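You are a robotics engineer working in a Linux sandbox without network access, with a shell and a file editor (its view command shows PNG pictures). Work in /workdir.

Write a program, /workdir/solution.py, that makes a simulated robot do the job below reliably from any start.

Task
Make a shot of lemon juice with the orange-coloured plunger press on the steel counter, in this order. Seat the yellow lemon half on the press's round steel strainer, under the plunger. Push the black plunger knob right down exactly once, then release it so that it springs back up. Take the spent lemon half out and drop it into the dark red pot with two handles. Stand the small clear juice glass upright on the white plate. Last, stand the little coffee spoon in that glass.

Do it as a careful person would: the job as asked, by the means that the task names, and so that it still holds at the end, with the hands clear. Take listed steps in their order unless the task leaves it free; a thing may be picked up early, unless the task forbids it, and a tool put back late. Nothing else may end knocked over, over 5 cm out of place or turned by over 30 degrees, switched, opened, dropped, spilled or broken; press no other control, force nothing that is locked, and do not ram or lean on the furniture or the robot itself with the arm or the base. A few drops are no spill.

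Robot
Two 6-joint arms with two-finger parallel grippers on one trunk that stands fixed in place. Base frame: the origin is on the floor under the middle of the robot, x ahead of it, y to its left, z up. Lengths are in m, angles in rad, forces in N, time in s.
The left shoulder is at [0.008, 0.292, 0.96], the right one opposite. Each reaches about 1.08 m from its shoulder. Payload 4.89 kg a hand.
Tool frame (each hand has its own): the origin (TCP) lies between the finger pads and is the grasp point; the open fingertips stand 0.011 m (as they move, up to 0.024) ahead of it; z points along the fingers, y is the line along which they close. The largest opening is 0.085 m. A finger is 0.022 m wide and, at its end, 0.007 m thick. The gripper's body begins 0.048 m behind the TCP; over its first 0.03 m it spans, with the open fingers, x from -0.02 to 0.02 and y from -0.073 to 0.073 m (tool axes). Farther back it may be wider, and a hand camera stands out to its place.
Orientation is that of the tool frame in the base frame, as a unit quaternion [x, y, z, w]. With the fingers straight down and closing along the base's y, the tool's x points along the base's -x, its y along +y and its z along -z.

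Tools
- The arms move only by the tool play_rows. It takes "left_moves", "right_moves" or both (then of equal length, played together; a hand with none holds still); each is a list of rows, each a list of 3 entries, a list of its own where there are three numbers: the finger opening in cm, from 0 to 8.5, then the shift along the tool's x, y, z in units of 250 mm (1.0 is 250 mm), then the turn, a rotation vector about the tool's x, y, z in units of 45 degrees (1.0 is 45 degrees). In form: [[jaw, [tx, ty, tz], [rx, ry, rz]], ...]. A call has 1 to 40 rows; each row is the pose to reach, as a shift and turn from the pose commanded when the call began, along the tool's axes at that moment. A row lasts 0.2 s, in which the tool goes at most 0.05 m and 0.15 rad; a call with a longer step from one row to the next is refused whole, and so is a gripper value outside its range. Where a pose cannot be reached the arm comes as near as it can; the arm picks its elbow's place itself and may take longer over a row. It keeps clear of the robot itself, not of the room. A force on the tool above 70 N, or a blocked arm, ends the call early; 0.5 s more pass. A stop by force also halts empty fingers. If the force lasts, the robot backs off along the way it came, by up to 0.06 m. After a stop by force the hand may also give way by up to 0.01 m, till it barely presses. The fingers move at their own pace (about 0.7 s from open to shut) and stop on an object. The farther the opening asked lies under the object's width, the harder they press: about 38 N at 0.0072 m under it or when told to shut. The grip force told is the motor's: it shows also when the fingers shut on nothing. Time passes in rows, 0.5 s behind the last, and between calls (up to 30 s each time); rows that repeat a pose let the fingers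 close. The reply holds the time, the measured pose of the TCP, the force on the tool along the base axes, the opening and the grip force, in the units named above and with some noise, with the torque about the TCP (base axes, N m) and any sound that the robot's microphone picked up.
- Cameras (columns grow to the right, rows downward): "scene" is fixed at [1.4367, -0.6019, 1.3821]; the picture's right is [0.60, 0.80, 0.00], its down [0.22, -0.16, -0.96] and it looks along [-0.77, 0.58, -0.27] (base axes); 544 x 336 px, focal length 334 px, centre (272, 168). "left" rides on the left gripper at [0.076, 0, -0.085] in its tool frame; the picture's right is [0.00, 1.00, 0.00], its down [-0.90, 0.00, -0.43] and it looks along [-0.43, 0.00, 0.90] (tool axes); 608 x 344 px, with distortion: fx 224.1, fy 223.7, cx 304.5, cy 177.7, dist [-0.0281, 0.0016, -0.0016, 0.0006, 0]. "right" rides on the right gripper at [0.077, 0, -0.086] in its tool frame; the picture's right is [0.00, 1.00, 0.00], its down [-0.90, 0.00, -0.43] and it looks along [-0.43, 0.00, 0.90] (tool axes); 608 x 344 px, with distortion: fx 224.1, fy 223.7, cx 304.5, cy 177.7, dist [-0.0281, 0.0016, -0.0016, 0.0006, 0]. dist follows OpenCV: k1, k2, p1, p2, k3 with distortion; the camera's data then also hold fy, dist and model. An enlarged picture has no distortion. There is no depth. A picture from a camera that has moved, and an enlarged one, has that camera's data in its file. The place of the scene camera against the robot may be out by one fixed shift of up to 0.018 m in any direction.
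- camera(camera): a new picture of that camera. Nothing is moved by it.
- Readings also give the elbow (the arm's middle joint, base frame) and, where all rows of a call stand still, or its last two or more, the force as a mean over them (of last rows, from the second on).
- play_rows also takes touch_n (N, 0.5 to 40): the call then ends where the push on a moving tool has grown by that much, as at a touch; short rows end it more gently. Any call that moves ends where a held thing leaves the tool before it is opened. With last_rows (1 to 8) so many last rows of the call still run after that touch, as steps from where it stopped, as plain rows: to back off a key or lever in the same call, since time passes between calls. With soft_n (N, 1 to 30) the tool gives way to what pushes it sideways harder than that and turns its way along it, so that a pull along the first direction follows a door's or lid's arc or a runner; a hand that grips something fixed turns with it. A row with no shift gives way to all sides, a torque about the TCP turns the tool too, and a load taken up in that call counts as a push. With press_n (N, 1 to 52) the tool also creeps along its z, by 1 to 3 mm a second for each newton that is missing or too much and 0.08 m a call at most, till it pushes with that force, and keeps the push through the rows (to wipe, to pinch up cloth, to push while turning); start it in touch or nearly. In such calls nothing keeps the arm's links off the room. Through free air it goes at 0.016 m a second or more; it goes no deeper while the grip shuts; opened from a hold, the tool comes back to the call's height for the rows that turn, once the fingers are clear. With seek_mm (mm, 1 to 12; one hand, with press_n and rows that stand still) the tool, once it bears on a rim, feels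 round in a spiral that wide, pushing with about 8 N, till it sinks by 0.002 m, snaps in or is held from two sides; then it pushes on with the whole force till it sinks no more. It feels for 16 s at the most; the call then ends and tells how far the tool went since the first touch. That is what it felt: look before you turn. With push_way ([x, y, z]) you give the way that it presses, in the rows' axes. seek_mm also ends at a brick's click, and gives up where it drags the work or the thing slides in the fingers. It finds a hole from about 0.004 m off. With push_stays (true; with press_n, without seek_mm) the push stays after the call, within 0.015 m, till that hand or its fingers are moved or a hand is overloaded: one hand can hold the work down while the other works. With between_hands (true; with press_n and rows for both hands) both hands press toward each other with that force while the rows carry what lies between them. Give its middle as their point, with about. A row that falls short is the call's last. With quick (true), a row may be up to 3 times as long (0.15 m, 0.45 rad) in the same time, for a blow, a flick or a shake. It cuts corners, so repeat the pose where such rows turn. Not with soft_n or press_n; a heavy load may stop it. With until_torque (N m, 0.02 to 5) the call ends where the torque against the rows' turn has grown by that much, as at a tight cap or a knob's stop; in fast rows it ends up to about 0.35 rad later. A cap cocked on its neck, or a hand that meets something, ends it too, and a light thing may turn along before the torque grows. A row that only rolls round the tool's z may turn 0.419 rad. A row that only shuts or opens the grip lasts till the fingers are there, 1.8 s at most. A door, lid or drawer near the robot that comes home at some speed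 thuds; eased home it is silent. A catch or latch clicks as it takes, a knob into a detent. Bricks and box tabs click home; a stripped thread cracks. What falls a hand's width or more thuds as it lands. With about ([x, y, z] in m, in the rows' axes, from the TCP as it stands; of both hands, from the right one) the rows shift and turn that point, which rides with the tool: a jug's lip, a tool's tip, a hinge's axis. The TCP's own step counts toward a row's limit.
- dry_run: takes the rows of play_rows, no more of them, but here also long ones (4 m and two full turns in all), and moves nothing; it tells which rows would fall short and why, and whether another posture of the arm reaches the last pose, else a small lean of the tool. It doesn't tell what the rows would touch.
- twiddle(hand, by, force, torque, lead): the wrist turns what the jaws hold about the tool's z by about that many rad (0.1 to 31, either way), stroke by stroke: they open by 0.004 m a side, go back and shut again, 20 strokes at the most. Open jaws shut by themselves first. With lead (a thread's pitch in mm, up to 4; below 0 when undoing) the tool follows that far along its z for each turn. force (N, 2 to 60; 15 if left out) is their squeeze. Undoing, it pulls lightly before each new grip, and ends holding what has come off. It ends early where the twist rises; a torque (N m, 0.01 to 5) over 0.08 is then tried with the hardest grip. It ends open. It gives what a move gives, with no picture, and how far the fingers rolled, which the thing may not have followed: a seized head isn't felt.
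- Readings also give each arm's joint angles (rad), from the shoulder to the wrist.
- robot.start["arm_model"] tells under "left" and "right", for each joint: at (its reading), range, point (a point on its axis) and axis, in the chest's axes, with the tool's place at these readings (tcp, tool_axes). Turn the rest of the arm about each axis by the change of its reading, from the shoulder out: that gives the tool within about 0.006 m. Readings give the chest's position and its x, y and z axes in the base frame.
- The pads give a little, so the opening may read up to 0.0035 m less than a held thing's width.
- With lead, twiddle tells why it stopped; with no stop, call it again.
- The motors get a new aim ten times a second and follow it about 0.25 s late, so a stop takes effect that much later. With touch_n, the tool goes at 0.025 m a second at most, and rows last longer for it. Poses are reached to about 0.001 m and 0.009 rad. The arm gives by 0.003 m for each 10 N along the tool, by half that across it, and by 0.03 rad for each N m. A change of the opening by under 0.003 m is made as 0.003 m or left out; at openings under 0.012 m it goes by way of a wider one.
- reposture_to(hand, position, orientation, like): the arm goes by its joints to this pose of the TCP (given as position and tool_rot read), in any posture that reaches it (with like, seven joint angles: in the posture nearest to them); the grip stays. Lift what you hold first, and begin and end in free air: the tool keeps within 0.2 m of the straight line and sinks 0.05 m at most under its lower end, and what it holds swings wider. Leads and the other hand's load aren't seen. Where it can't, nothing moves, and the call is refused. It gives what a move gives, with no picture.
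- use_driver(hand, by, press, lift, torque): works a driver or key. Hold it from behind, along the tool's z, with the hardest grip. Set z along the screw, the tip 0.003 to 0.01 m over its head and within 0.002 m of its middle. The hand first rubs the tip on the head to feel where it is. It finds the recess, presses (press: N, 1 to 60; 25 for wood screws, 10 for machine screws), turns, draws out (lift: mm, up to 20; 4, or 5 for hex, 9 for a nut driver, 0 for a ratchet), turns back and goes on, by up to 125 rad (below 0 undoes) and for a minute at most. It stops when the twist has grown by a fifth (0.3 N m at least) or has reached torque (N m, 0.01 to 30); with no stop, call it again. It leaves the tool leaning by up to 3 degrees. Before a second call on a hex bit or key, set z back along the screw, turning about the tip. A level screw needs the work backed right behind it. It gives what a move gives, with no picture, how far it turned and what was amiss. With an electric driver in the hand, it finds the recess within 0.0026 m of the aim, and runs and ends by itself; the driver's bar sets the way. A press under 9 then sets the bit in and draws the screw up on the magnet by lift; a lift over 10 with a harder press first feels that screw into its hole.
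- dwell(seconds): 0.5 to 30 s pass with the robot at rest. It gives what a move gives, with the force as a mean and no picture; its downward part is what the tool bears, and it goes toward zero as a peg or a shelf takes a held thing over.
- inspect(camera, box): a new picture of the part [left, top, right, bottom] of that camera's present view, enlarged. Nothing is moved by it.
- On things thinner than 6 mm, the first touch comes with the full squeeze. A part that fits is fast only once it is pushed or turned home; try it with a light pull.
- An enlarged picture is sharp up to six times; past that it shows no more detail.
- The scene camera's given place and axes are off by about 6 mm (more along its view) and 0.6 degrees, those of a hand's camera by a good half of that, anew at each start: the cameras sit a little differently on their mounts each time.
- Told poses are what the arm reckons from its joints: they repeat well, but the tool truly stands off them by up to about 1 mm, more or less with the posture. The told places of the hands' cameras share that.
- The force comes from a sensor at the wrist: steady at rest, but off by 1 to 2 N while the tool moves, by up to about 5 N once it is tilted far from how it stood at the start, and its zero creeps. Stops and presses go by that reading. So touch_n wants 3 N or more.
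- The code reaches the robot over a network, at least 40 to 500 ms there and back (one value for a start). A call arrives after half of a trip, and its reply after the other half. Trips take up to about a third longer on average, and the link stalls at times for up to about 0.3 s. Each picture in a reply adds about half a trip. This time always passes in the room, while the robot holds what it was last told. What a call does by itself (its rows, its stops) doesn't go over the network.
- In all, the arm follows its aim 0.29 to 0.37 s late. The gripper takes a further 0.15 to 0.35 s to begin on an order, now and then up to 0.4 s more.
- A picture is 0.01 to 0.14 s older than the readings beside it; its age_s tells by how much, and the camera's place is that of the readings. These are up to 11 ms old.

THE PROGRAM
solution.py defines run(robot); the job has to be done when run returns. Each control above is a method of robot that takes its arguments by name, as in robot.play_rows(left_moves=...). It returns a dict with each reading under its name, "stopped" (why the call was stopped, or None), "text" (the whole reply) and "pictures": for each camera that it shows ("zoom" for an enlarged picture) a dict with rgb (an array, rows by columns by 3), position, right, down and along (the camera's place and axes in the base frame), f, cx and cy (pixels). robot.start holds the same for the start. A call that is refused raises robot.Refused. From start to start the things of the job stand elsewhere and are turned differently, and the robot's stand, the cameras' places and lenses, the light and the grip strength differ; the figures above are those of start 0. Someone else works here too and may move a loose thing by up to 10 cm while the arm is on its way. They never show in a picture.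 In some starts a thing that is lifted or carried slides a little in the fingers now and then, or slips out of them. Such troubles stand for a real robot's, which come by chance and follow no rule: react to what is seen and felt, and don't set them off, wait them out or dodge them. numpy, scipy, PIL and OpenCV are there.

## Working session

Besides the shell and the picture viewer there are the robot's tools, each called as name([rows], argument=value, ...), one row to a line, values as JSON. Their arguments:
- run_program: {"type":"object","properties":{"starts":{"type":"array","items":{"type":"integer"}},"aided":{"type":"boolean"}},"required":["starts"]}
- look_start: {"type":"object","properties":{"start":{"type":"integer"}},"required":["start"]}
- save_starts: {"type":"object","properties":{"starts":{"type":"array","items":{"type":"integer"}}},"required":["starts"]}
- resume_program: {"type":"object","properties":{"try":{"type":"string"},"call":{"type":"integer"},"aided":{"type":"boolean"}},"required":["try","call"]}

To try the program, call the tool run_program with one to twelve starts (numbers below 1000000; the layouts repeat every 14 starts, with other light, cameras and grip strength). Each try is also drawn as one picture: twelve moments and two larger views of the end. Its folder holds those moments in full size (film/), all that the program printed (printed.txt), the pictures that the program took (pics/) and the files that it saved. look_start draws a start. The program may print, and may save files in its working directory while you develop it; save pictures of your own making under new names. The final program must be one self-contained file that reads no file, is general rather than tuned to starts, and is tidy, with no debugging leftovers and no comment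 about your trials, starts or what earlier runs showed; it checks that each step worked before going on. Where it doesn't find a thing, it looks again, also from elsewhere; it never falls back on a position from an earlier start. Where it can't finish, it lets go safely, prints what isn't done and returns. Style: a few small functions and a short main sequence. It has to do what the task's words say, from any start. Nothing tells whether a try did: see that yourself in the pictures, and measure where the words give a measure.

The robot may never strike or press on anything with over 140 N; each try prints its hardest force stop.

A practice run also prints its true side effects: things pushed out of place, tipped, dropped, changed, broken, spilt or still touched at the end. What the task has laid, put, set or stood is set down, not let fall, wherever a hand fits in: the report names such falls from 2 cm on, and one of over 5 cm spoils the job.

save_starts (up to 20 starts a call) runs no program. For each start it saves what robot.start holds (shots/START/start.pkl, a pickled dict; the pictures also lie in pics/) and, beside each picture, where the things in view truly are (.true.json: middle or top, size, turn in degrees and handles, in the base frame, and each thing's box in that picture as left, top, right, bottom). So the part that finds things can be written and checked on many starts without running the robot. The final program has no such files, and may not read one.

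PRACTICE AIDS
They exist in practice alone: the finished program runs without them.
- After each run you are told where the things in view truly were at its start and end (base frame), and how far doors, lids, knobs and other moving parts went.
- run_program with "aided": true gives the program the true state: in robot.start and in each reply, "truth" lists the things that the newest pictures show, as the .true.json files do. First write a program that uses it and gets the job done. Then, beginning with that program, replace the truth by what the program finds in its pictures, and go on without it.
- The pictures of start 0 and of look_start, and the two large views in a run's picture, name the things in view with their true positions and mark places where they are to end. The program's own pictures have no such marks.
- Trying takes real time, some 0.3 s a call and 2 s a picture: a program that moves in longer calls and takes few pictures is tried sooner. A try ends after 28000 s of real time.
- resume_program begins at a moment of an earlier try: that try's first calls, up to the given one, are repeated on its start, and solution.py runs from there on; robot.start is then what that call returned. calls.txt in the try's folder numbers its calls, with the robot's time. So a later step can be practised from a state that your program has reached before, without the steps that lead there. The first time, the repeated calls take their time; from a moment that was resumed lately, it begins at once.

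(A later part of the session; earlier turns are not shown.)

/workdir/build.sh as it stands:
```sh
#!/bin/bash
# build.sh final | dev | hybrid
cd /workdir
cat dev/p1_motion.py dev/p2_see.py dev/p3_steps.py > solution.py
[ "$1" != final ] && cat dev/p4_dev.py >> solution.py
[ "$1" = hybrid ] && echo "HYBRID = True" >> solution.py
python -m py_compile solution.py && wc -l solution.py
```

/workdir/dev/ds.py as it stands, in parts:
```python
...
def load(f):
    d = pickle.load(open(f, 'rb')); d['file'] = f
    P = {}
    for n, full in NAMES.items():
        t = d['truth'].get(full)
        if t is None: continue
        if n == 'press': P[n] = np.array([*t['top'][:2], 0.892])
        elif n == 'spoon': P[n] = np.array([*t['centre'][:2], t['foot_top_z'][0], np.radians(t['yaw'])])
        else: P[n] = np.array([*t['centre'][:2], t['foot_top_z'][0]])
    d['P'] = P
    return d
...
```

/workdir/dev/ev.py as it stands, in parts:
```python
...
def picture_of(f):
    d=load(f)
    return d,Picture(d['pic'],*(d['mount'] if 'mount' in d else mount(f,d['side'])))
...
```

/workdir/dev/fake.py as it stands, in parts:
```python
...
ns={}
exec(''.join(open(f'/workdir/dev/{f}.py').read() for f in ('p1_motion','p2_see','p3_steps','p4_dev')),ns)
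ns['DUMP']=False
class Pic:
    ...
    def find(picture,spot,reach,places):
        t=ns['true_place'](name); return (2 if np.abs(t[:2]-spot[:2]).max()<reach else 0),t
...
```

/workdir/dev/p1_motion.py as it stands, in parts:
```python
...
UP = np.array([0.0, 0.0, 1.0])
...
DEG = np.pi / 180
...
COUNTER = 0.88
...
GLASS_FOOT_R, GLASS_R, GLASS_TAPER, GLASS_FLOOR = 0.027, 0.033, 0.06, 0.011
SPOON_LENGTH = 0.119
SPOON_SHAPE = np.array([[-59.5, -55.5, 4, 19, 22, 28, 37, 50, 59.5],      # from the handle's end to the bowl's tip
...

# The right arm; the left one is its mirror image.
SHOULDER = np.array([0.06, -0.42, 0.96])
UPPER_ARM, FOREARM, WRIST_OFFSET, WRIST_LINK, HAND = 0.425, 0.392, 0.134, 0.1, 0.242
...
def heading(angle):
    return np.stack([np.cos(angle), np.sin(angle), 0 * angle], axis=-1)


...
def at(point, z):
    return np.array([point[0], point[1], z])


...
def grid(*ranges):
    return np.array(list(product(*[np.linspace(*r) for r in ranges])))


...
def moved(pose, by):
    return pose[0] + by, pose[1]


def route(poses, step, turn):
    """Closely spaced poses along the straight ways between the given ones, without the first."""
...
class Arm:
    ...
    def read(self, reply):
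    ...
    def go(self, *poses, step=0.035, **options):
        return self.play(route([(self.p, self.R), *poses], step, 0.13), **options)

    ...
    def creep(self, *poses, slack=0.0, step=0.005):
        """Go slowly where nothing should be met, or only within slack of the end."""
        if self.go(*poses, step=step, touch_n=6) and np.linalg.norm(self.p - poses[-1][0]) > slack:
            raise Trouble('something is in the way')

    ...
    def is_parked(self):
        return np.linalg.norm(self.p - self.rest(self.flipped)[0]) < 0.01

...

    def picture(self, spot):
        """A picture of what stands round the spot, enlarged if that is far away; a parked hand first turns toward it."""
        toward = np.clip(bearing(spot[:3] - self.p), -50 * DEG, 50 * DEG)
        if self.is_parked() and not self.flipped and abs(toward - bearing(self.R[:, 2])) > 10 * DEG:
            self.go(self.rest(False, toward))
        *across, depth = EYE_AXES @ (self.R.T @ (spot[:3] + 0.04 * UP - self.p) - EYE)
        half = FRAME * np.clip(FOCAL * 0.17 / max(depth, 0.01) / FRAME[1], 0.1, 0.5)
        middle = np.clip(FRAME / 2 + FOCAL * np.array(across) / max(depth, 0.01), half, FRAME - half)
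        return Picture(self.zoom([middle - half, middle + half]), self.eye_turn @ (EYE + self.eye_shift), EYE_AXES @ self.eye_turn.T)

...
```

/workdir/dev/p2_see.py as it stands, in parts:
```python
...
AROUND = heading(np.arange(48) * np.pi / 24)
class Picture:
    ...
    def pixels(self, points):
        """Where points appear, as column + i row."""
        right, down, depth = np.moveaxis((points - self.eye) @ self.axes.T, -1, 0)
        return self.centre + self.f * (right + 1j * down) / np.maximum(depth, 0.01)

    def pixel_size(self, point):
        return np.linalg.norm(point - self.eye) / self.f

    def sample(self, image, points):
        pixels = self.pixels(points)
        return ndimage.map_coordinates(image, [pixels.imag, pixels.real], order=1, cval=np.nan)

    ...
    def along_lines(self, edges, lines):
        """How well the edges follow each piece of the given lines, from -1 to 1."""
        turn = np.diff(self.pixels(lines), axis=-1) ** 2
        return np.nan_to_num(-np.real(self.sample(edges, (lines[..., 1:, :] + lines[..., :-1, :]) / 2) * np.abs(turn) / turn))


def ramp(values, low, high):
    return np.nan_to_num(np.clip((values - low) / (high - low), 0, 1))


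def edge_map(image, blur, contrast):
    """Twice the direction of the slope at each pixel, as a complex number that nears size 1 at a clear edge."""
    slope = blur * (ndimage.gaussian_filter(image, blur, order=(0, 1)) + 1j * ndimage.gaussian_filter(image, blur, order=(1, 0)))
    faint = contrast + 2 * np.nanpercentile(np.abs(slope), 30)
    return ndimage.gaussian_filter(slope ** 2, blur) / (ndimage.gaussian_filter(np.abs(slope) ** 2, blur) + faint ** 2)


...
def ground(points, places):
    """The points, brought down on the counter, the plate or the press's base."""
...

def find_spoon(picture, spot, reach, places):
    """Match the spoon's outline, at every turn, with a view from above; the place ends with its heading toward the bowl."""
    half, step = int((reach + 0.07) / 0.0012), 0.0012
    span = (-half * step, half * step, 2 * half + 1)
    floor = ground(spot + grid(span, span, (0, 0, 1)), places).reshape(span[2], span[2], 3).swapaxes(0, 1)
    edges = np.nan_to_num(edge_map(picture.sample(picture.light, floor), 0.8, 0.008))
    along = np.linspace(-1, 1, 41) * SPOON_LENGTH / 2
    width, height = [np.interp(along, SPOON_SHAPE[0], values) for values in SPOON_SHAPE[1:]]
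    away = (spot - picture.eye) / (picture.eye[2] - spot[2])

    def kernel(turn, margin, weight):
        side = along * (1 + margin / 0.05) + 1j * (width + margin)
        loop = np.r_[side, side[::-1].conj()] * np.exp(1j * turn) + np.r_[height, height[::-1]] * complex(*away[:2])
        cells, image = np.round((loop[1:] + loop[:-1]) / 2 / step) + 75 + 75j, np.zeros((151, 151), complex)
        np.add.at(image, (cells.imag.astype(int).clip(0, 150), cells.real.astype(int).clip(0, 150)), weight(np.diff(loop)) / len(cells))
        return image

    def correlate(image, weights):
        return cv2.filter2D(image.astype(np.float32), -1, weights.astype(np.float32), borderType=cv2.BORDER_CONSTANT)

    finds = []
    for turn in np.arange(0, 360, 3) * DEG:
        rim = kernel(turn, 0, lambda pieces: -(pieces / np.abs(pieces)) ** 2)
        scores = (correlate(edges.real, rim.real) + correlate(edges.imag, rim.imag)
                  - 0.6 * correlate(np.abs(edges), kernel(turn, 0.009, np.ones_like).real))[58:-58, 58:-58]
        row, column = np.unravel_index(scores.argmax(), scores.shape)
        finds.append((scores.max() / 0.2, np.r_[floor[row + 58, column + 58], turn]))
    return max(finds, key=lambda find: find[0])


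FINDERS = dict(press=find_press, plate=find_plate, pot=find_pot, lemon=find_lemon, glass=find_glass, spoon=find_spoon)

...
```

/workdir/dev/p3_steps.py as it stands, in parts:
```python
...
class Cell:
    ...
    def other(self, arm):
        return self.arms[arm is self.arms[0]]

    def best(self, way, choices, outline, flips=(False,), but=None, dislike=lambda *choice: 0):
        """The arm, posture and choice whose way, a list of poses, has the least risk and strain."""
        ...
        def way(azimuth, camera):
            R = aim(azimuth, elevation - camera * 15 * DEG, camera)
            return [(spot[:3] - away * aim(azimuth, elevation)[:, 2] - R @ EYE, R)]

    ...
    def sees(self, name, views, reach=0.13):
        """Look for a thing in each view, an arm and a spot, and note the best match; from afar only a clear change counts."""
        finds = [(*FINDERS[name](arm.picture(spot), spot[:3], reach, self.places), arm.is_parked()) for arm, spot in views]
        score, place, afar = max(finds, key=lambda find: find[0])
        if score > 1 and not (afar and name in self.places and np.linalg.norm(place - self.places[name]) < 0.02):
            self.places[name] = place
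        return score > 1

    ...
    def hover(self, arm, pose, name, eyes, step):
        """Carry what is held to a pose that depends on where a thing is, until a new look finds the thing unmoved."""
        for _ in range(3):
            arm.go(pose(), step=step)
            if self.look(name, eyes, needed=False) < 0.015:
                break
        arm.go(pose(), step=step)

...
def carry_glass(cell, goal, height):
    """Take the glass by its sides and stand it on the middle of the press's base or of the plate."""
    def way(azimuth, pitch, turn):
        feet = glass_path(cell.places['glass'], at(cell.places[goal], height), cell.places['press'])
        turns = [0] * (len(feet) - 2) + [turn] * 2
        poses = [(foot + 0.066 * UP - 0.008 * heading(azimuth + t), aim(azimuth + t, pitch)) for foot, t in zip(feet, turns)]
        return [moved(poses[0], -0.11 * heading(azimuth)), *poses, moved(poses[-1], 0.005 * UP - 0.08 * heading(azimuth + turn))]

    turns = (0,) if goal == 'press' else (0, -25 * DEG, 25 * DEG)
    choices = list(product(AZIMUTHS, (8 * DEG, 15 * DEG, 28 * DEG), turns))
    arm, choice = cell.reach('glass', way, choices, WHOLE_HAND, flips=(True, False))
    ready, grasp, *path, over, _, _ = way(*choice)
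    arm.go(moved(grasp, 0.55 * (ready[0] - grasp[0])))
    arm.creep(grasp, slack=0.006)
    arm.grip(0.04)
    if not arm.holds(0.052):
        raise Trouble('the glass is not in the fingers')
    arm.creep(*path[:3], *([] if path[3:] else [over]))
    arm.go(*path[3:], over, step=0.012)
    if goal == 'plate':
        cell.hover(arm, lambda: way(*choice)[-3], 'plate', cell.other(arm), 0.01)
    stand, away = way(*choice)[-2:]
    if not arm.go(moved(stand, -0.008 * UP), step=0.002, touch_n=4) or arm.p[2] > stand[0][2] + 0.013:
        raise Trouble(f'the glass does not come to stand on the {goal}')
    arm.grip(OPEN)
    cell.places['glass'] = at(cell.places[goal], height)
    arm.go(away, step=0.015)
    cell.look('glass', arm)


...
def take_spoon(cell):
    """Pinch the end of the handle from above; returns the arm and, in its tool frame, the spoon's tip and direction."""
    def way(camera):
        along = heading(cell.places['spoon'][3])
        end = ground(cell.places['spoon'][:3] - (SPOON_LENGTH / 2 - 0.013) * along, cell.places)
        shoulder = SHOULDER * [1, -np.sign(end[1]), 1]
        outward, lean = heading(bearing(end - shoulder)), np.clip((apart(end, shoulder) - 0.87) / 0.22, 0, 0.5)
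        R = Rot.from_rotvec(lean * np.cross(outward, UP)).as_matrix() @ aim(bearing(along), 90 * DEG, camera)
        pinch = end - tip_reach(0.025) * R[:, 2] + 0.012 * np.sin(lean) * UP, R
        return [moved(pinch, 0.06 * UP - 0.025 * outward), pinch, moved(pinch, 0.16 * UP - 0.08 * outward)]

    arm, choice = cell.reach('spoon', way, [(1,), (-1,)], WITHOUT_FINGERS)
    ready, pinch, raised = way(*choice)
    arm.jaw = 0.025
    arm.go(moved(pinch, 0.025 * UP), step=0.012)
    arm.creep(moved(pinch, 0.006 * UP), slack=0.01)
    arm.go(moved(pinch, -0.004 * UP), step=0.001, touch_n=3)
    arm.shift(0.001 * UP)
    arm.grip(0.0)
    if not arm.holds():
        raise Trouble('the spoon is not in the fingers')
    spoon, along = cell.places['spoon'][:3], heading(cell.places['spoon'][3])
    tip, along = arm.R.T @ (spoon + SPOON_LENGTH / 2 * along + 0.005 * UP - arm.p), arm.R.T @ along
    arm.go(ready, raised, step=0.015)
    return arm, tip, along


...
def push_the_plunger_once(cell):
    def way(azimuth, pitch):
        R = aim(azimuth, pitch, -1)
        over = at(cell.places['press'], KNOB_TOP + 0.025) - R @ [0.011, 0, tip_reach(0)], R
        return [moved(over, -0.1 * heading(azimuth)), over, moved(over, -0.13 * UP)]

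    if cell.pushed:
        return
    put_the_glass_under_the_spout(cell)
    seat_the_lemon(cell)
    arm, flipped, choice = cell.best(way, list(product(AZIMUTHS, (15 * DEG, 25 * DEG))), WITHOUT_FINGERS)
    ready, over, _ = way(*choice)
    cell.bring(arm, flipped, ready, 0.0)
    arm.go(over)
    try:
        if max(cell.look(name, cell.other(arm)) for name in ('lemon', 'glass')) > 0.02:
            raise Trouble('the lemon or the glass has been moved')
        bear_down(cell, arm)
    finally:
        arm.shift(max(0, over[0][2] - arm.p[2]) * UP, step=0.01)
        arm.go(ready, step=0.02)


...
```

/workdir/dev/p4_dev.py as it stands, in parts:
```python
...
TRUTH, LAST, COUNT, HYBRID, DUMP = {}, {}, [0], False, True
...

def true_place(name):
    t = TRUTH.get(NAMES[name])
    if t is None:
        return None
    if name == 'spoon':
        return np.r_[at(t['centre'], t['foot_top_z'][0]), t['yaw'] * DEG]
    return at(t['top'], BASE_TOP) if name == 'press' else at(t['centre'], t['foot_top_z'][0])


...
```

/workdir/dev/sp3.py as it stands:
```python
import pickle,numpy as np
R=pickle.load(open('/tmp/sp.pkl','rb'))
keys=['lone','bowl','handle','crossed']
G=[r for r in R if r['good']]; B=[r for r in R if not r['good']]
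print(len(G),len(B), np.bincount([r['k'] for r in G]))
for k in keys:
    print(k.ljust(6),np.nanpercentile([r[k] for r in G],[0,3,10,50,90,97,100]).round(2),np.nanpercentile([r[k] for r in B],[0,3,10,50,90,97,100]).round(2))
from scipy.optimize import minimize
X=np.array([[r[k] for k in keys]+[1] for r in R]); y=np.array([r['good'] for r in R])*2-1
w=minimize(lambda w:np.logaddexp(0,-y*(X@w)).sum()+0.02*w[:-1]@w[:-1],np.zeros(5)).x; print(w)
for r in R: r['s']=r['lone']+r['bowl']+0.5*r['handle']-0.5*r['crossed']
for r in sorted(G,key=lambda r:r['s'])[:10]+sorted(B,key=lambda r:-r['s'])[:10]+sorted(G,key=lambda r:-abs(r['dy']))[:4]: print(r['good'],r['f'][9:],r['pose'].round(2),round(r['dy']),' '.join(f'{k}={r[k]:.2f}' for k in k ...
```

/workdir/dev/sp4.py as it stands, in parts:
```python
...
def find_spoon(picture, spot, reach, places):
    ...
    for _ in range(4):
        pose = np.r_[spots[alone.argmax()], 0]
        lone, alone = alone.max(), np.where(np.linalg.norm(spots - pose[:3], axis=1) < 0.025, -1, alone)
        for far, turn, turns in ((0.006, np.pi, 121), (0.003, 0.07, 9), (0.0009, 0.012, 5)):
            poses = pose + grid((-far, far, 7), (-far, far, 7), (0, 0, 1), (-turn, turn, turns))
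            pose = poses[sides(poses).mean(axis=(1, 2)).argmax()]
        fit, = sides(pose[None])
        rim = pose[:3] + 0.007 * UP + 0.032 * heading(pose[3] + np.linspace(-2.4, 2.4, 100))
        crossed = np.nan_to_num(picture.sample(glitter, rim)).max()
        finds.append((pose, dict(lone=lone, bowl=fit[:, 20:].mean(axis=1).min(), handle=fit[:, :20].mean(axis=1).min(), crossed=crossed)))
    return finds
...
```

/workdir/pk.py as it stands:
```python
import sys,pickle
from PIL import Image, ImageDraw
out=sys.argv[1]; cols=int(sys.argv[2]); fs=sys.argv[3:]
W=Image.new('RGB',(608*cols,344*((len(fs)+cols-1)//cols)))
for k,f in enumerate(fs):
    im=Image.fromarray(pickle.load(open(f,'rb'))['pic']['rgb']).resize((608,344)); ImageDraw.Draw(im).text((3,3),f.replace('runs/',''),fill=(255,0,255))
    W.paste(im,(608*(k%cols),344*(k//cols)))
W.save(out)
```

View /tmp/a.png

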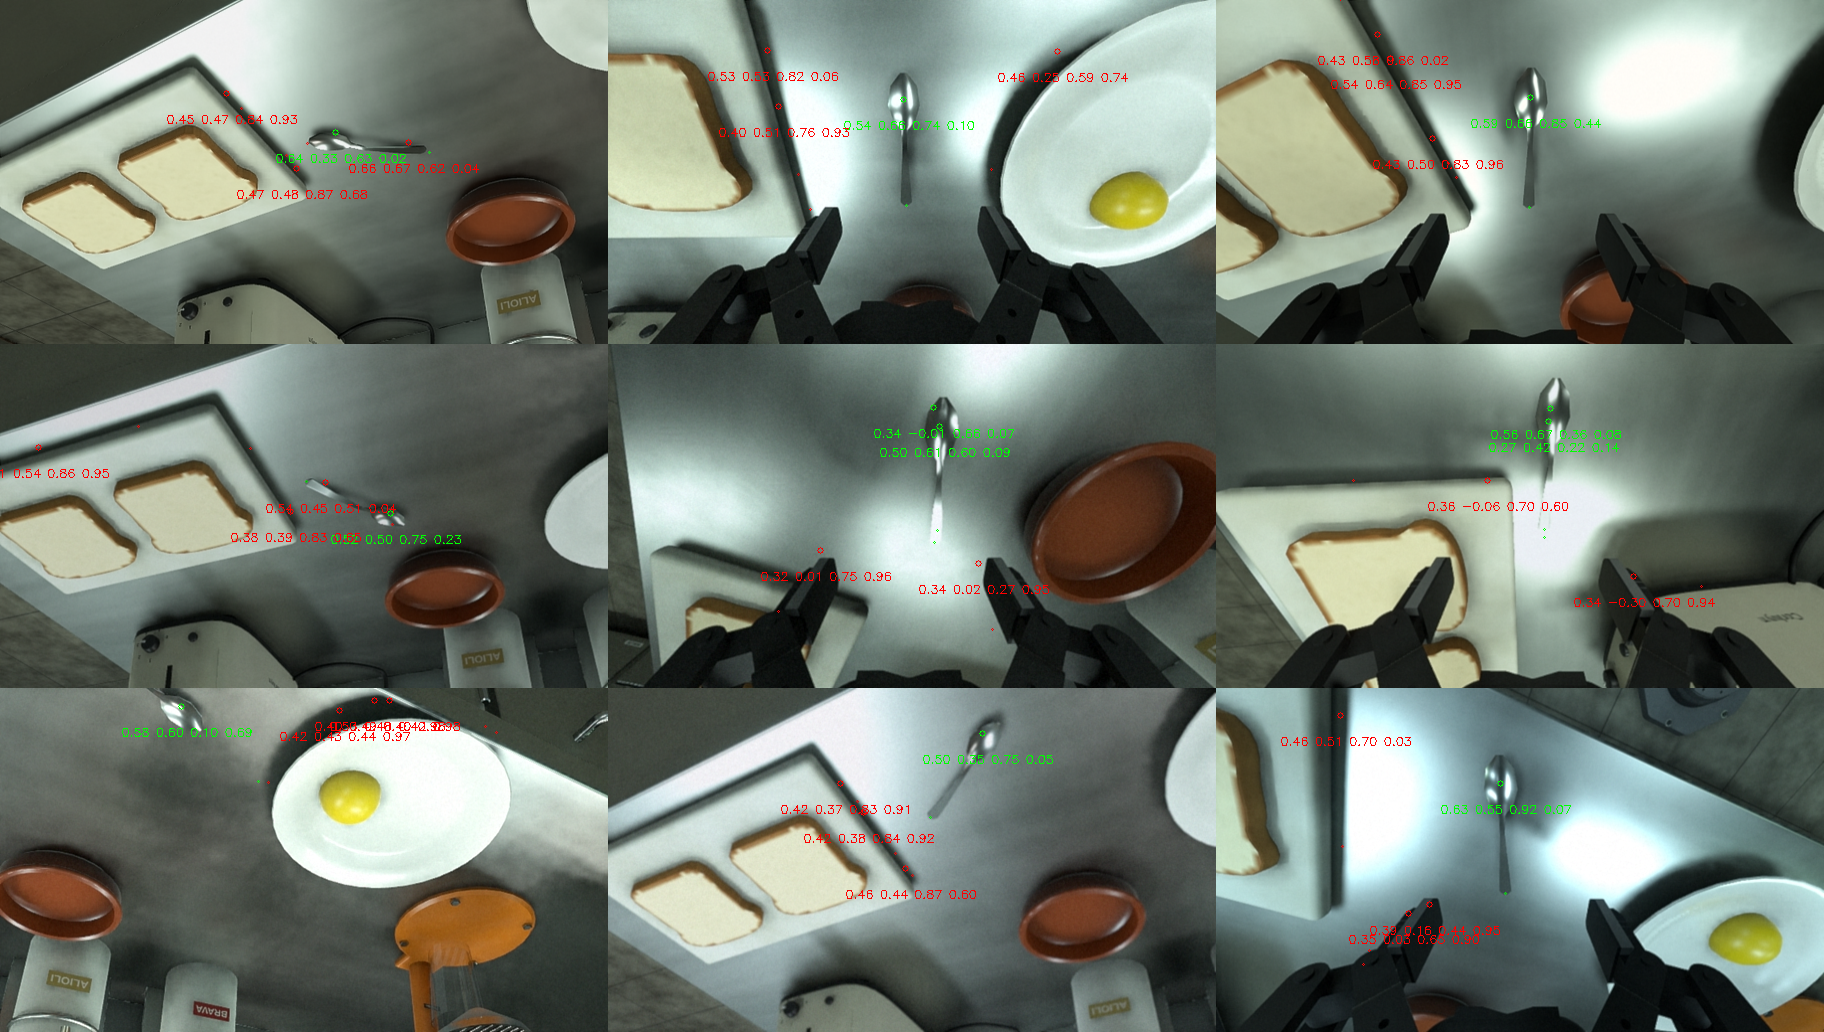

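```bash
cd /workdir && python - <<'E'
s=open('dev/sp4.py').read()
s=s.replace("crossed = np.nan_to_num(picture.sample(glitter, rim)).max()","""crossed = np.nan_to_num(picture.sample(glitter, rim), nan=1).max()
        disc = pose[:3] + 0.007 * UP + np.vstack([r*AROUND for r in (0.002,0.004,0.006,0.008,0.01)])
        inner = np.nan_to_num(picture.sample(edge_map(picture.light, blur, 0.05), disc))
        L = picture.sample(picture.light, disc)
        more = dict(mixed=np.abs(inner).mean()-abs(inner.mean()), inner=np.abs(inner).mean(), shine=np.nan_to_num(np.nanmax(L)-np.nanmin(L)), hi=np.nan_to_num(np.nanmax(L)))""")
s=s.replace("crossed=crossed)","crossed=crossed,**more)")
open('dev/sp4.py','w').write(s)
s=open('dev/sp3.py').read()
s=s.replace("'crossed']\n","'crossed','mixed','inner','shine','hi']\n",1).replace("np.zeros(5)","np.zeros(len(keys)+1)")
s=s.replace("r['s']=r['lone']+r['bowl']+0.5*r['handle']-0.5*r['crossed']","r['s']=r['mixed']+r['inner']+r['bowl']+0.5*r['handle']-0.7*r['crossed']")
s=s.replace("G=[r","best={}\nfor r in R:\n    if r['good']: best[r['f']]=max(best.get(r['f'],0),r['bowl']+r['handle'])\nR=[r for r in R if not r['good'] or r['bowl']+r['handle']==best[r['f']] and abs(r['dy'])<90]\nG=[r")
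open('dev/sp3.py','w').write(s)
E
time python dev/sp4.py /tmp/sp.pkl runs/020_start*/*_spoon.pkl runs/020_start*/00[3-6]_press.pkl runs/020_start*/02[0-5]*.pkl runs/020_start*/016*.pkl; python dev/sp3.py
```

```text
56 705 [37 12  7]
lone   [0.49 0.49 0.49 0.55 0.63 0.66 0.69] [0.17 0.24 0.28 0.39 0.53 0.65 0.74]
bowl   [0.31 0.33 0.38 0.57 0.67 0.71 0.8 ] [-0.36 -0.15 -0.05  0.05  0.47  0.57  0.69]
handle [0.36 0.37 0.56 0.67 0.78 0.87 0.93] [0.   0.22 0.35 0.65 0.86 0.89 0.92]
crossed [0.02 0.03 0.04 0.1  0.72 1.   1.  ] [0.03 0.5  0.77 0.96 1.   1.   1.  ]
mixed  [0.07 0.12 0.15 0.23 0.36 0.38 0.4 ] [0.   0.   0.   0.01 0.08 0.15 0.38]
inner  [0.36 0.42 0.47 0.58 0.66 0.68 0.69] [0.01 0.08 0.15 0.38 0.7  0.77 0.9 ]
shine  [1.07 1.08 1.17 1.32 1.53 1.61 1.66] [0.08 0.38 0.78 1.37 1.79 2.07 2.53]
hi     [5.4  5.41 5.48 5.57 5.58 5.58 5.58] [3.55 4.19 4.61 5.32 5.56 5.58 5.58]
[  7.89142682   6.1687764    1.40127692  -3.40524026  11.93436049
   0.84964218  -1.33270938  10.73903144 -65.09371627]
True start15/003_press.pkl [ 0.68 -0.45  0.88  2.8 ] 0 lone=0.60 bowl=0.31 handle=0.77 crossed=1.00 mixed=0.08 inner=0.38 shine=1.32 hi=5.58 s=0.45
True start17/003_press.pkl [ 0.68 -0.45  0.88  2.23] 0 lone=0.57 bowl=0.35 handle=0.69 crossed=1.00 mixed=0.17 inner=0.50 shine=1.21 hi=5.58 s=0.66
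True start17/027_spoon.pkl [ 0.68 -0.45  0.88  2.22] -1 lone=0.56 bowl=0.46 handle=0.67 crossed=1.00 mixed=0.23 inner=0.51 shine=1.31 hi=5.57 s=0.84
True start17/023_lemon.pkl [ 0.67 -0.45  0.88  2.22] -1 lone=0.55 bowl=0.48 handle=0.67 crossed=1.00 mixed=0.22 inner=0.50 shine=1.28 hi=5.58 s=0.84
True start19/026_spoon.pkl [ 0.59 -0.51  0.88 -2.78] 0 lone=0.69 bowl=0.47 handle=0.74 crossed=1.00 mixed=0.18 inner=0.66 shine=1.23 hi=5.57 s=0.98
True start19/022_lemon.pkl [ 0.6  -0.51  0.88 -2.76] 1 lone=0.69 bowl=0.53 handle=0.74 crossed=1.00 mixed=0.18 inner=0.67 shine=1.22 hi=5.58 s=1.06
True start27/004_press.pkl [ 0.87 -0.42  0.88 -2.04] -1 lone=0.60 bowl=0.31 handle=0.57 crossed=0.06 mixed=0.07 inner=0.67 shine=1.65 hi=5.58 s=1.28
True start16/031_spoon.pkl [ 0.86 -0.44  0.88  2.  ] 0 lone=0.50 bowl=0.61 handle=0.60 crossed=0.09 mixed=0.17 inner=0.36 shine=1.56 hi=5.56 s=1.38
True start17/026_spoon.pkl [ 0.67 -0.44  0.88  2.24] 0 lone=0.50 bowl=0.35 handle=0.75 crossed=0.05 mixed=0.15 inner=0.56 shine=1.38 hi=5.53 s=1.40
True start17/022_lemon.pkl [ 0.67 -0.44  0.88  2.24] 0 lone=0.51 bowl=0.37 handle=0.73 crossed=0.03 mixed=0.17 inner=0.57 shine=1.47 hi=5.55 s=1.45
False start21/026_spoon.pkl [ 0.86 -0.51  0.88  1.06] -168 lone=0.66 bowl=0.67 handle=0.62 crossed=0.04 mixed=0.02 inner=0.58 shine=1.36 hi=4.69 s=1.57
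False start21/022_lemon.pkl [ 0.86 -0.51  0.88  1.06] -168 lone=0.66 bowl=0.65 handle=0.62 crossed=0.04 mixed=0.01 inner=0.62 shine=0.82 hi=4.74 s=1.56
False start21/003_press.pkl [ 0.86 -0.51  0.88  1.08] -167 lone=0.61 bowl=0.69 handle=0.56 crossed=0.05 mixed=0.01 inner=0.57 shine=1.12 hi=4.83 s=1.52
False start24/022_lemon.pkl [ 0.86 -0.53  0.88 -2.69] 168 lone=0.55 bowl=0.47 handle=0.50 crossed=0.03 mixed=0.02 inner=0.63 shine=1.33 hi=5.32 s=1.36
False start24/026_spoon.pkl [ 0.86 -0.53  0.88 -2.69] 168 lone=0.54 bowl=0.45 handle=0.51 crossed=0.04 mixed=0.02 inner=0.62 shine=1.36 hi=5.32 s=1.32
False start17/031_spoon.pkl [ 0.8  -0.58  0.88 -0.01] -129 lone=0.31 bowl=0.42 handle=0.83 crossed=0.41 mixed=0.10 inner=0.67 shine=1.34 hi=5.18 s=1.32
False start16/006_press.pkl [ 1.05  0.3   0.88 -1.93] 136 lone=0.23 bowl=0.69 handle=0.73 crossed=0.91 mixed=0.01 inner=0.87 shine=2.13 hi=5.58 s=1.30
False start27/029_spoon.pkl [ 1.02  0.37  0.88 -1.73] 17 lone=0.33 bowl=0.67 handle=0.80 crossed=0.93 mixed=0.02 inner=0.86 shine=1.94 hi=5.42 s=1.29
False start27/025_lemon.pkl [ 1.02  0.38  0.88 -1.79] 14 lone=0.32 bowl=0.68 handle=0.80 crossed=0.93 mixed=0.00 inner=0.86 shine=1.76 hi=5.20 s=1.29
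False start27/029_spoon.pkl [1.03 0.45 0.88 1.6 ] -152 lone=0.41 bowl=0.61 handle=0.82 crossed=0.91 mixed=0.01 inner=0.89 shine=1.87 hi=5.45 s=1.27
True start23/004_press.pkl [ 0.81 -0.4   0.88 -0.89] 7 lone=0.51 bowl=0.54 handle=0.63 crossed=0.13 mixed=0.17 inner=0.57 shine=1.07 hi=5.58 s=1.50
True start23/023_lemon.pkl [ 0.82 -0.4   0.88 -0.9 ] 7 lone=0.64 bowl=0.57 handle=0.67 crossed=0.13 mixed=0.17 inner=0.57 shine=1.17 hi=5.58 s=1.55
True start26/003_press.pkl [ 0.95 -0.44  0.88  1.44] -6 lone=0.49 bowl=0.57 handle=0.81 crossed=0.11 mixed=0.38 inner=0.53 shine=1.28 hi=5.47 s=1.81
True start27/026_spoon.pkl [ 0.88 -0.42  0.88 -1.92] 6 lone=0.59 bowl=0.62 handle=0.68 crossed=0.06 mixed=0.32 inner=0.58 shine=1.37 hi=5.57 s=1.82
real	1m49.618s
user	1m43.028s
sys	0m6.842s
```

```bash
cd /workdir && cat >> dev/sp3.py <<'E'
import itertools
res=[]
for a,b,c,d,e in itertools.product((0,1,2),(0,.3,.6),(.3,.5,.8),(0,.5,1),(0,.5,1)):
    S=lambda r:r['lone']+r['bowl']+a*r['mixed']+b*r['handle']-c*r['crossed']+d*np.clip((r['hi']-5.0)/0.5,0,1)-e*r['inner']
    g=np.sort([S(r) for r in G if r['crossed']<1]); n=np.sort([S(r) for r in B])[::-1]
    res.append(((g[:3].mean()-n[:3].mean())/(np.median(g)-np.percentile(n,90)),a,b,c,d,e,g[:3].round(2),np.median(g).round(2),n[:3].round(2)))
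for r in sorted(res,key=lambda r:-r[0])[:14]: print(r)
E
python dev/sp3.py | tail -14
```

```text
(np.float64(0.4006902203198378), 2, 0.6, 0.5, 1, 0, array([2.35, 2.58, 2.64]), np.float64(2.93), array([2.02, 2.  , 1.99]))
(np.float64(0.36288328603334163), 2, 0.3, 0.5, 1, 0, array([2.18, 2.36, 2.42]), np.float64(2.74), array([1.85, 1.82, 1.81]))
(np.float64(0.36006421721341275), 1, 0.6, 0.5, 1, 0, array([2.28, 2.41, 2.43]), np.float64(2.73), array([1.97, 1.97, 1.96]))
(np.float64(0.35965945078939443), 2, 0.6, 0.8, 1, 0.5, array([2.  , 2.28, 2.29]), np.float64(2.61), array([1.67, 1.64, 1.6 ]))
(np.float64(0.35081434121976185), 2, 0.6, 0.8, 1, 0, array([2.33, 2.57, 2.59]), np.float64(2.9), array([1.99, 1.95, 1.91]))
(np.float64(0.33312242434793743), 1, 0.3, 0.5, 1, 0, array([2.11, 2.19, 2.2 ]), np.float64(2.52), array([1.83, 1.79, 1.74]))
(np.float64(0.326675581710858), 2, 0.3, 0.5, 1, 0.5, array([1.84, 2.08, 2.13]), np.float64(2.44), array([1.64, 1.57, 1.56]))
(np.float64(0.3233882314392194), 2, 0.6, 0.5, 1, 0.5, array([2.01, 2.3 , 2.33]), np.float64(2.63), array([1.87, 1.78, 1.76]))
(np.float64(0.3163643820114667), 2, 0.3, 0.8, 1, 0.5, array([1.83, 2.06, 2.06]), np.float64(2.42), array([1.52, 1.49, 1.45]))
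(np.float64(0.31060296942534504), 2, 0, 0.5, 1, 0, array([2.01, 2.13, 2.2 ]), np.float64(2.54), array([1.7 , 1.7 , 1.66]))
(np.float64(0.3062849304330399), 2, 0.3, 0.8, 1, 0, array([2.16, 2.34, 2.36]), np.float64(2.72), array([1.84, 1.8 , 1.75]))
(np.float64(0.2987389180278389), 1, 0.6, 0.8, 1, 0, array([2.26, 2.34, 2.38]), np.float64(2.68), array([1.97, 1.93, 1.88]))
(np.float64(0.29691989116720063), 2, 0, 0.5, 1, 0.5, array([1.67, 1.85, 1.9 ]), np.float64(2.24), array([1.44, 1.41, 1.38]))
(np.float64(0.2967033087147677), 2, 0.6, 0.3, 1, 0, array([2.36, 2.59, 2.65]), np.float64(2.96), array([2.22, 2.19, 2.16]))
```

```bash
cd /workdir && cp dev/p1_motion.py dev/old/p1_020.py && cp dev/p2_see.py dev/old/p2_020.py && cp dev/p3_steps.py dev/old/p3_020.py && python - <<'E'
import re
def sub(f,a,b,n=1):
    s=open(f).read(); assert s.count(a)>=1,(f,a); open(f,'w').write(s.replace(a,b) if n==0 else s.replace(a,b,n))
P1,P2,P3,P4=['dev/p%s.py'%x for x in ('1_motion','2_see','3_steps','4_dev')]
s=open(P1).read()
a=s.index('SPOON_LENGTH = '); b=s.index('\n# The right arm')
s=s[:a]+'''SPOON_END, SPOON_TIP = -0.0995, 0.0195                                    # from the middle of the bowl
SPOON_SHAPE = np.array([[-99.5, -95.5, -36, -21, -18, -12, -3, 10, 19.5],  # places along the spoon
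                        [2, 5.5, 2.2, 2.2, 5.5, 10.5, 12.7, 9.5, 1],       # half the width
                        [2, 2, 10, 6, 6.5, 7, 8, 9, 10]]) / 1000           # height as it lies
'''+s[b:]
open(P1,'w').write(s)
sub(P1,'def picture(self, spot):','def picture(self, spot, reach=0.13):')
sub(P1,'FOCAL * 0.17 / max','FOCAL * 1.3 * reach / max')
s=open(P2).read()
a=s.index('def find_spoon'); b=s.index('FINDERS = ')
s=s[:a]+'''def spoon_sides(poses):
    """The two sides of a lying spoon, for each place of its bowl and heading."""
    along = np.linspace(SPOON_END, SPOON_TIP, 31)
    width, height = [np.interp(along, SPOON_SHAPE[0], values) for values in SPOON_SHAPE[1:]]
    flat = (along + [[1j], [-1j]] * width) * np.exp(1j * poses[..., 3, None, None])
    return poses[..., None, None, :3] + np.stack([flat.real, flat.imag, height + 0 * flat.real], axis=-1)


def find_spoon(picture, spot, reach, places):
    """The bowl glitters alone on calm steel; the outline then gives its place, which ends with the heading from the handle."""
    edges, bold = [edge_map(picture.light, max(0.8, 0.0007 / picture.pixel_size(spot)), contrast) for contrast in (0.01, 0.05)]
    busy = np.abs(bold)

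    def rings(image, centres, *radii):
        return np.nan_to_num(picture.sample(image, centres[..., None, :3] + 0.007 * UP + np.vstack([r * AROUND[::2] for r in radii])))

    def match(bowl):
        pose = np.r_[bowl, 0]
        for far, turn, turns in ((0.006, np.pi, 121), (0.003, 0.07, 9), (0.0009, 0.012, 5)):
            poses = pose + grid((-far, far, 7), (-far, far, 7), (0, 0, 1), (-turn, turn, turns))
            pose = poses[picture.along_lines(edges, spoon_sides(poses)).mean(axis=(1, 2)).argmax()]
        handle, rim = [part.mean(axis=1).min() for part in np.split(picture.along_lines(edges, spoon_sides(pose)), [20], axis=1)]
        inner, light = [rings(image, pose, *np.linspace(0.002, 0.01, 5)) for image in (bold, picture.light)]
        glitter = 2 * (np.abs(inner).mean() - abs(inner.mean())) + ramp(light.max(), 5, 5.5)
        beyond = picture.sample(busy, pose[:3] + 0.007 * UP + 0.032 * heading(pose[3] + np.linspace(-2.4, 2.4, 100)))
        return rim + 0.6 * handle + glitter - 0.5 * np.nan_to_num(beyond, nan=1).max(), pose

    span = (-reach, reach, int(reach / 0.002))
    spots = ground(spot + grid(span, span, (0, 0, 1)), places)
    alone = (rings(busy, spots, 0.005, 0.01).mean(axis=1) - 2 * rings(busy, spots, 0.032).mean(axis=1)
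             - 2 * np.maximum(rings(picture.saturation, spots, 0.01).mean(axis=1) - 0.15, 0))
    finds = []
    for _ in range(6):
        score, pose = match(spots[alone.argmax()])
        finds.append(((score + alone.max()) / 2.15, pose))
        alone[np.linalg.norm(spots - spots[alone.argmax()], axis=1) < 0.025] = -1
    return max(finds, key=lambda find: find[0])


'''+s[b:]
s=s.replace("np.nanpercentile(np.abs(slope), 30)","np.percentile(np.abs(slope), 30)")
open(P2,'w').write(s)
sub(P3,"cell.places['spoon'][:3] - (SPOON_LENGTH / 2 - 0.013) * along","cell.places['spoon'][:3] + (SPOON_END + 0.013) * along")
sub(P3,"spoon + SPOON_LENGTH / 2 * along","spoon + SPOON_TIP * along")
sub(P3,'''        finds = [(*FINDERS[name](arm.picture(spot), spot[:3], reach, self.places), arm.is_parked()) for arm, spot in views]
        score, place, afar = max(finds, key=lambda find: find[0])
        if score > 1 and not (afar and name in self.places and np.linalg.norm(place - self.places[name]) < 0.02):
            self.places[name] = place
''','''        finds = [(*FINDERS[name](arm.picture(spot, reach), spot[:3], reach, self.places), arm) for arm, spot in views]
        score, place, arm = max(finds, key=lambda find: find[0])
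        sight, change = place[:3] - arm.p, (place - self.places.get(name, 0))[:3]
        if score > 1 and not (arm.is_parked() and np.linalg.norm(np.cross(sight, change)) < 0.015 * np.linalg.norm(sight) < np.inf
                              and abs(change[2]) < 0.05):
            self.places[name] = place
''')
sub(P3," * np.linalg.norm(sight) < np.inf\n"," * np.linalg.norm(sight)\n")
sub(P3,"for name in ('lemon', 'glass')) > 0.02:","for name in ('lemon', 'glass')) > 0.015:")
sub(P3,'''    arm.creep(*path[:3], *([] if path[3:] else [over]))
    arm.go(*path[3:], over, step=0.012)
    if goal == 'plate':
        cell.hover(arm, lambda: way(*choice)[-3], 'plate', cell.other(arm), 0.01)
    stand, away = way(*choice)[-2:]
    if not arm.go(moved(stand, -0.008 * UP), step=0.002, touch_n=4) or arm.p[2] > stand[0][2] + 0.013:
''','''    width = arm.width

    def risen(pose):
        """The tapered glass spreads the fingers if it slides down in them; the hand rises by as much."""
        return moved(pose, (arm.width - width > 0.0008) * (arm.width - width) / (2 * GLASS_TAPER) * UP)

    arm.creep(*path[:3])
    for pose in route(path[2:] + path[-1:], 0.08, 1):
        arm.go(risen(pose), step=0.012)
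    if goal == 'plate':
        cell.hover(arm, lambda: risen(way(*choice)[-3]), 'plate', cell.other(arm), 0.01)
    stand, away = way(*choice)[-2:]
    if not arm.go(moved(stand, -0.008 * UP), step=0.002, touch_n=4) or arm.p[2] > risen(stand)[0][2] + 0.013:
''')
sub(P3,"ready, grasp, *path, over, _, _ = way(*choice)","ready, grasp, *path, _, _ = way(*choice)")
sub(P3,"route(path[2:] + path[-1:], 0.08, 1)","route(path[2:], 0.08, 1)")
sub(P4,"return np.r_[at(t['centre'], t['foot_top_z'][0]), t['yaw'] * DEG]","return np.r_[at(t['centre'], t['foot_top_z'][0]) + 0.04 * heading(t['yaw'] * DEG), t['yaw'] * DEG]")
s=open(P4).read()
s=s.replace("    print(","    log(").replace("\ndef true_place","\ndef log(*words):\n    print(*words, file=open('log.txt', 'a') if DUMP else None)\n\n\ndef true_place",1)
s=s.replace("def true_place","def true_place",1).replace("    log(*words, file","    print(*words, file")
open(P4,'w').write(s)
sub('dev/ds.py',"P[n] = np.array([*t['centre'][:2], t['foot_top_z'][0], np.radians(t['yaw'])])","P[n] = np.array([*t['centre'][:2], t['foot_top_z'][0], np.radians(t['yaw'])]) + 0.04*np.array([np.cos(np.radians(t['yaw'])),np.sin(np.radians(t['yaw'])),0,0])")
E
cat > dev/sp6.py <<'E'
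import sys; sys.path.insert(0,'dev')
from ev import *
g=[];b=[]
for f in sys.argv[1:]:
    d,pic=picture_of(f); t=d['P'].get('spoon')
    if t is None or 'spot' not in d: continue
    reach=d['reach'] if d['label']=='spoon' else 0.2
    s,p=find_spoon(pic,at(d['spot'],COUNTER),reach,d.get('places',{}))
    e=(p-t)[:3]*1000; dy=((p[3]-t[3])/DEG+180)%360-180; uv=pic.pixels(t[:3]); there=np.abs(t-np.r_[d['spot'][:3],0])[:2].max()<reach and 15<uv.real<593 and 15<uv.imag<330
    good=np.linalg.norm(e)<20 and abs(dy)<15
    (g if good else b).append(round(s,2))
    if (good and s<1.15) or (not good and (s>0.9 or there)): print(f[9:],'there' if there else '',good,round(s,2),p.round(3),e.round(1),round(dy))
print(sorted(g)[:8],np.median(g),sorted(b)[-8:])
E
(python dev/sp6.py runs/020_start*/*_spoon.pkl > /tmp/o1 2>&1 &  python dev/sp6.py runs/020_start*/00[3-6]_press.pkl runs/020_start*/016*.pkl runs/01[256]*/*spoon*.pkl > /tmp/o2 2>&1; wait); cat /tmp/o1 /tmp/o2; python dev/fake.py 0 1 2 3 4 5 6 7 8 9 10 11 12 13
```

```text
start14/027_spoon.pkl there True 1.01 [ 0.733 -0.37   0.88   1.222] [1.4 0.7 0. ] 3
start17/027_spoon.pkl there True 0.99 [ 0.667 -0.44   0.88   2.251] [-10.4   4.6   0. ] 1
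start19/026_spoon.pkl  True 1.1 [ 0.594 -0.512  0.88  -2.775] [-1.3 -0.   0. ] 0
start26/029_spoon.pkl  False 0.93 [ 1.033  0.448  0.88  -1.6  ] [ 81.9 881.9   0. ] 179
start27/029_spoon.pkl  False 0.94 [1.023 0.421 0.88  1.798] [139.1 838.5   0. ] -141
[np.float64(0.99), np.float64(1.01), np.float64(1.1), np.float64(1.2), np.float64(1.23), np.float64(1.24), np.float64(1.26), np.float64(1.28)] 1.355 [np.float64(0.7), np.float64(0.73), np.float64(0.75), np.float64(0.8), np.float64(0.82), np.float64(0.83), np.float64(0.93), np.float64(0.94)]
start14/004_press.pkl there False 0.75 [ 0.721 -0.386  0.88  -1.89 ] [-10.9 -15.2   0. ] -175
start15/003_press.pkl  True 0.93 [ 0.685 -0.446  0.88   2.799] [ 0.4 -2.6  0. ] 0
start17/003_press.pkl  True 0.94 [ 0.679 -0.449  0.88   2.239] [ 1.2 -4.7  0. ] 0
start26/006_press.pkl  False 0.91 [1.021 0.496 0.88  1.856] [ 70.4 929.7   0. ] 17
start27/004_press.pkl there True 1.09 [ 0.874 -0.422  0.88  -2.042] [-9.2 -4.4  0. ] -1
start27/005_press.pkl  False 0.91 [ 0.951 -0.001  0.88  -0.442] [ 67.3 417.1   0. ] 91
start27/006_press.pkl  False 0.91 [1.021 0.435 0.88  1.588] [138. 853.   0.] -153
start2/074_spoon.pkl there False 0.66 [ 0.684 -0.626  0.88  -3.124] [-238.4  -31.3    0. ] -43
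start2/079_spoon.pkl there False 0.87 [ 0.943 -0.473  0.906 -1.734] [  2.7 144.6  26.1] 39
start2/082_spoon.pkl there False 0.64 [ 1.005 -0.567  0.88  -1.426] [64.6 50.6  0. ] 56
start2/086_spoon.pkl there False 0.84 [ 0.952 -0.542  0.908  1.1  ] [12.1 75.1 27.9] -156
start2/092_spoon.pkl there False 0.71 [ 0.912 -0.618  0.88  -2.38 ] [-28.7  -0.    0. ] 8
start2/098_spoon.pkl there True 0.8 [ 0.93  -0.625  0.88  -2.566] [-10.1  -7.    0. ] 1
start2/100_spoon.pkl there True 1.14 [ 0.941 -0.617  0.88  -2.6  ] [1.2 1.  0. ] -1
start2/104_spoon.pkl there False 0.69 [ 0.911 -0.617  0.88  -2.386] [-28.9   1.    0. ] 16
[np.float64(0.8), np.float64(0.93), np.float64(0.94), np.float64(1.09), np.float64(1.14), np.float64(1.16), np.float64(1.23), np.float64(1.24)] 1.295 [np.float64(0.82), np.float64(0.84), np.float64(0.87), np.float64(0.88), np.float64(0.9), np.float64(0.91), np.float64(0.91), np.float64(0.91)]
0 cpu 6 t 385 pics 71  | L [ 0 57] .087 0.136 | Lf [-30 15 0] .007 .062 | L [-60 -30] .01 .047 | L [-20 15] .032 0.141 | | L [-30 0] .011 .059 | Lf [-20 15 -25] .016 .081 | R [-57] .071 0.183 R [30] .014 .097
1 cpu 5 t 351 pics 68  | L [ 0 57] .099 0.129 | | R [20 40] .011 .034 | L [-20 15] .032 0.145 | | L [-30 0] .011 .064 | Rf [20 15 0] .016 .083 | R [57] .036 0.13 R [10] .014 .022
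2 cpu 5 t 395 pics 71  | R [ 0 57] .099 0.139 | Lf [-30 15 0] .025 .086 | R [10 30] .011 0.112 | R [20 15] .032 0.169 | | L [-10 10] .011 .069 | Rf [10 15 0] .016 .081 | R [57] .071 0.101 R [0] .014 .069
3 cpu 7 t 340 pics 68  | R [ 0 57] .099 0.13 | | R [40 30] .01 .036 | R [20 15] .032 0.169 | | L [-10 10] .011 .068 | Rf [ 20 15 -25] .016 .086 | R [57] .036 0.175 R [0] .014 .038
4 cpu 8 t 385 pics 71  | L [-20 57] .07 0.17 | Lf [-10 15 0] .025 .086 | L [-50 -20] .011 .049 | L [-10 15] .032 0.161 | | L [-20 10] .011 .08 | Lf [-10 15 -25] .016 .081 | R [-57] .036 0.175 R [0] .014 .057
5 cpu 8 t 378 pics 71  | R [ 0 57] .085 0.132 | Lf [-20 15 0] .024 .063 | R [-10 0] .011 0.1 | R [20 15] .032 0.169 | | L [-10 10] .011 .072 | Rf [10 15 0] .016 .081 | R [57] .065 0.191 R [0] .014 .08
6 cpu 6 t 397 pics 71  | R [20 57] .099 0.16 | Rf [0 8 0] .018 .057 | R [10 30] .01 .057 | R [10 15] .032 0.169 | | L [-10 10] .011 .076 | Rf [ 10 15 -25] .016 .081 | R [57] .044 0.148 R [-10] .014 .069
7 cpu 5 t 346 pics 68  | R [ 0 57] .083 0.122 | | L [-60 -40] .011 .047 | R [20 15] .032 0.169 | | L [-10 20] .011 .08 | Rf [10 15 0] .016 .082 | R [57] .071 0.125 R [0] .014 0.103
8 cpu 6 t 403 pics 71  | L [ 0 57] .062 0.119 | Lf [10 8 0] .02 .054 | R [50 40] .01 .065 | L [-20 15] .032 0.128 | | L [ 0 10] .011 .061 | Lf [ 10 15 -25] .016 .072 | R [-57] .071 0.185 R [-10] .014 .071
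9 cpu 6 t 349 pics 68  | L [ 0 57] .07 .089 | | R [70 40] .011 .085 | L [-20 15] .032 0.12 | | L [ 0 10] .011 .053 | Rf [20 15 0] .016 .083 | R [-57] .057 0.177 R [30] .014 .023
10 cpu 6 t 350 pics 68  | R [ 0 57] .099 0.136 | | R [30 30] .01 .028 | R [20 15] .032 0.169 | | L [-30 -10] .011 .053 | Rf [ 20 15 -25] .016 .083 | R [-57] .036 0.175 R [30] .014 .024
11 cpu 9 t 396 pics 71  | L [ 0 57] .099 0.129 | Lf [-20 15 0] .024 .08 | R [10 40] .01 .075 | L [-20 15] .032 0.16 | | L [-30 0] .011 .079 | Rf [ 20 15 -25] .016 .081 | R [-57] .036 0.187 R [-20] .015 .085
12 cpu 8 t 402 pics 71  | L [ 0 57] .099 0.146 | Lf [-10 15 0] .025 .086 | R [60 40] .01 .064 | L [-10 15] .032 0.169 | | L [ 0 20] .011 .072 | Lf [-10 15 -25] .016 .081 | R [57] .029 0.126 R [10] .015 .069
13 cpu 6 t 395 pics 71  | L [ 0 57] .094 0.146 | Lf [-10 15 0] .025 .086 | R [30 40] .011 .086 | L [-10 15] .032 0.169 | | L [ 0 20] .011 .073 | Lf [-10 15 -25] .016 .081 | R [57] .071 0.124 R [10] .014 .059
```

```bash
cd /workdir && ./build.sh hybrid && python pk.py /tmp/a.png 3 runs/016_start2/{074,079,086,092,098,100}_spoon.pkl
```

```text
1079 solution.py
```

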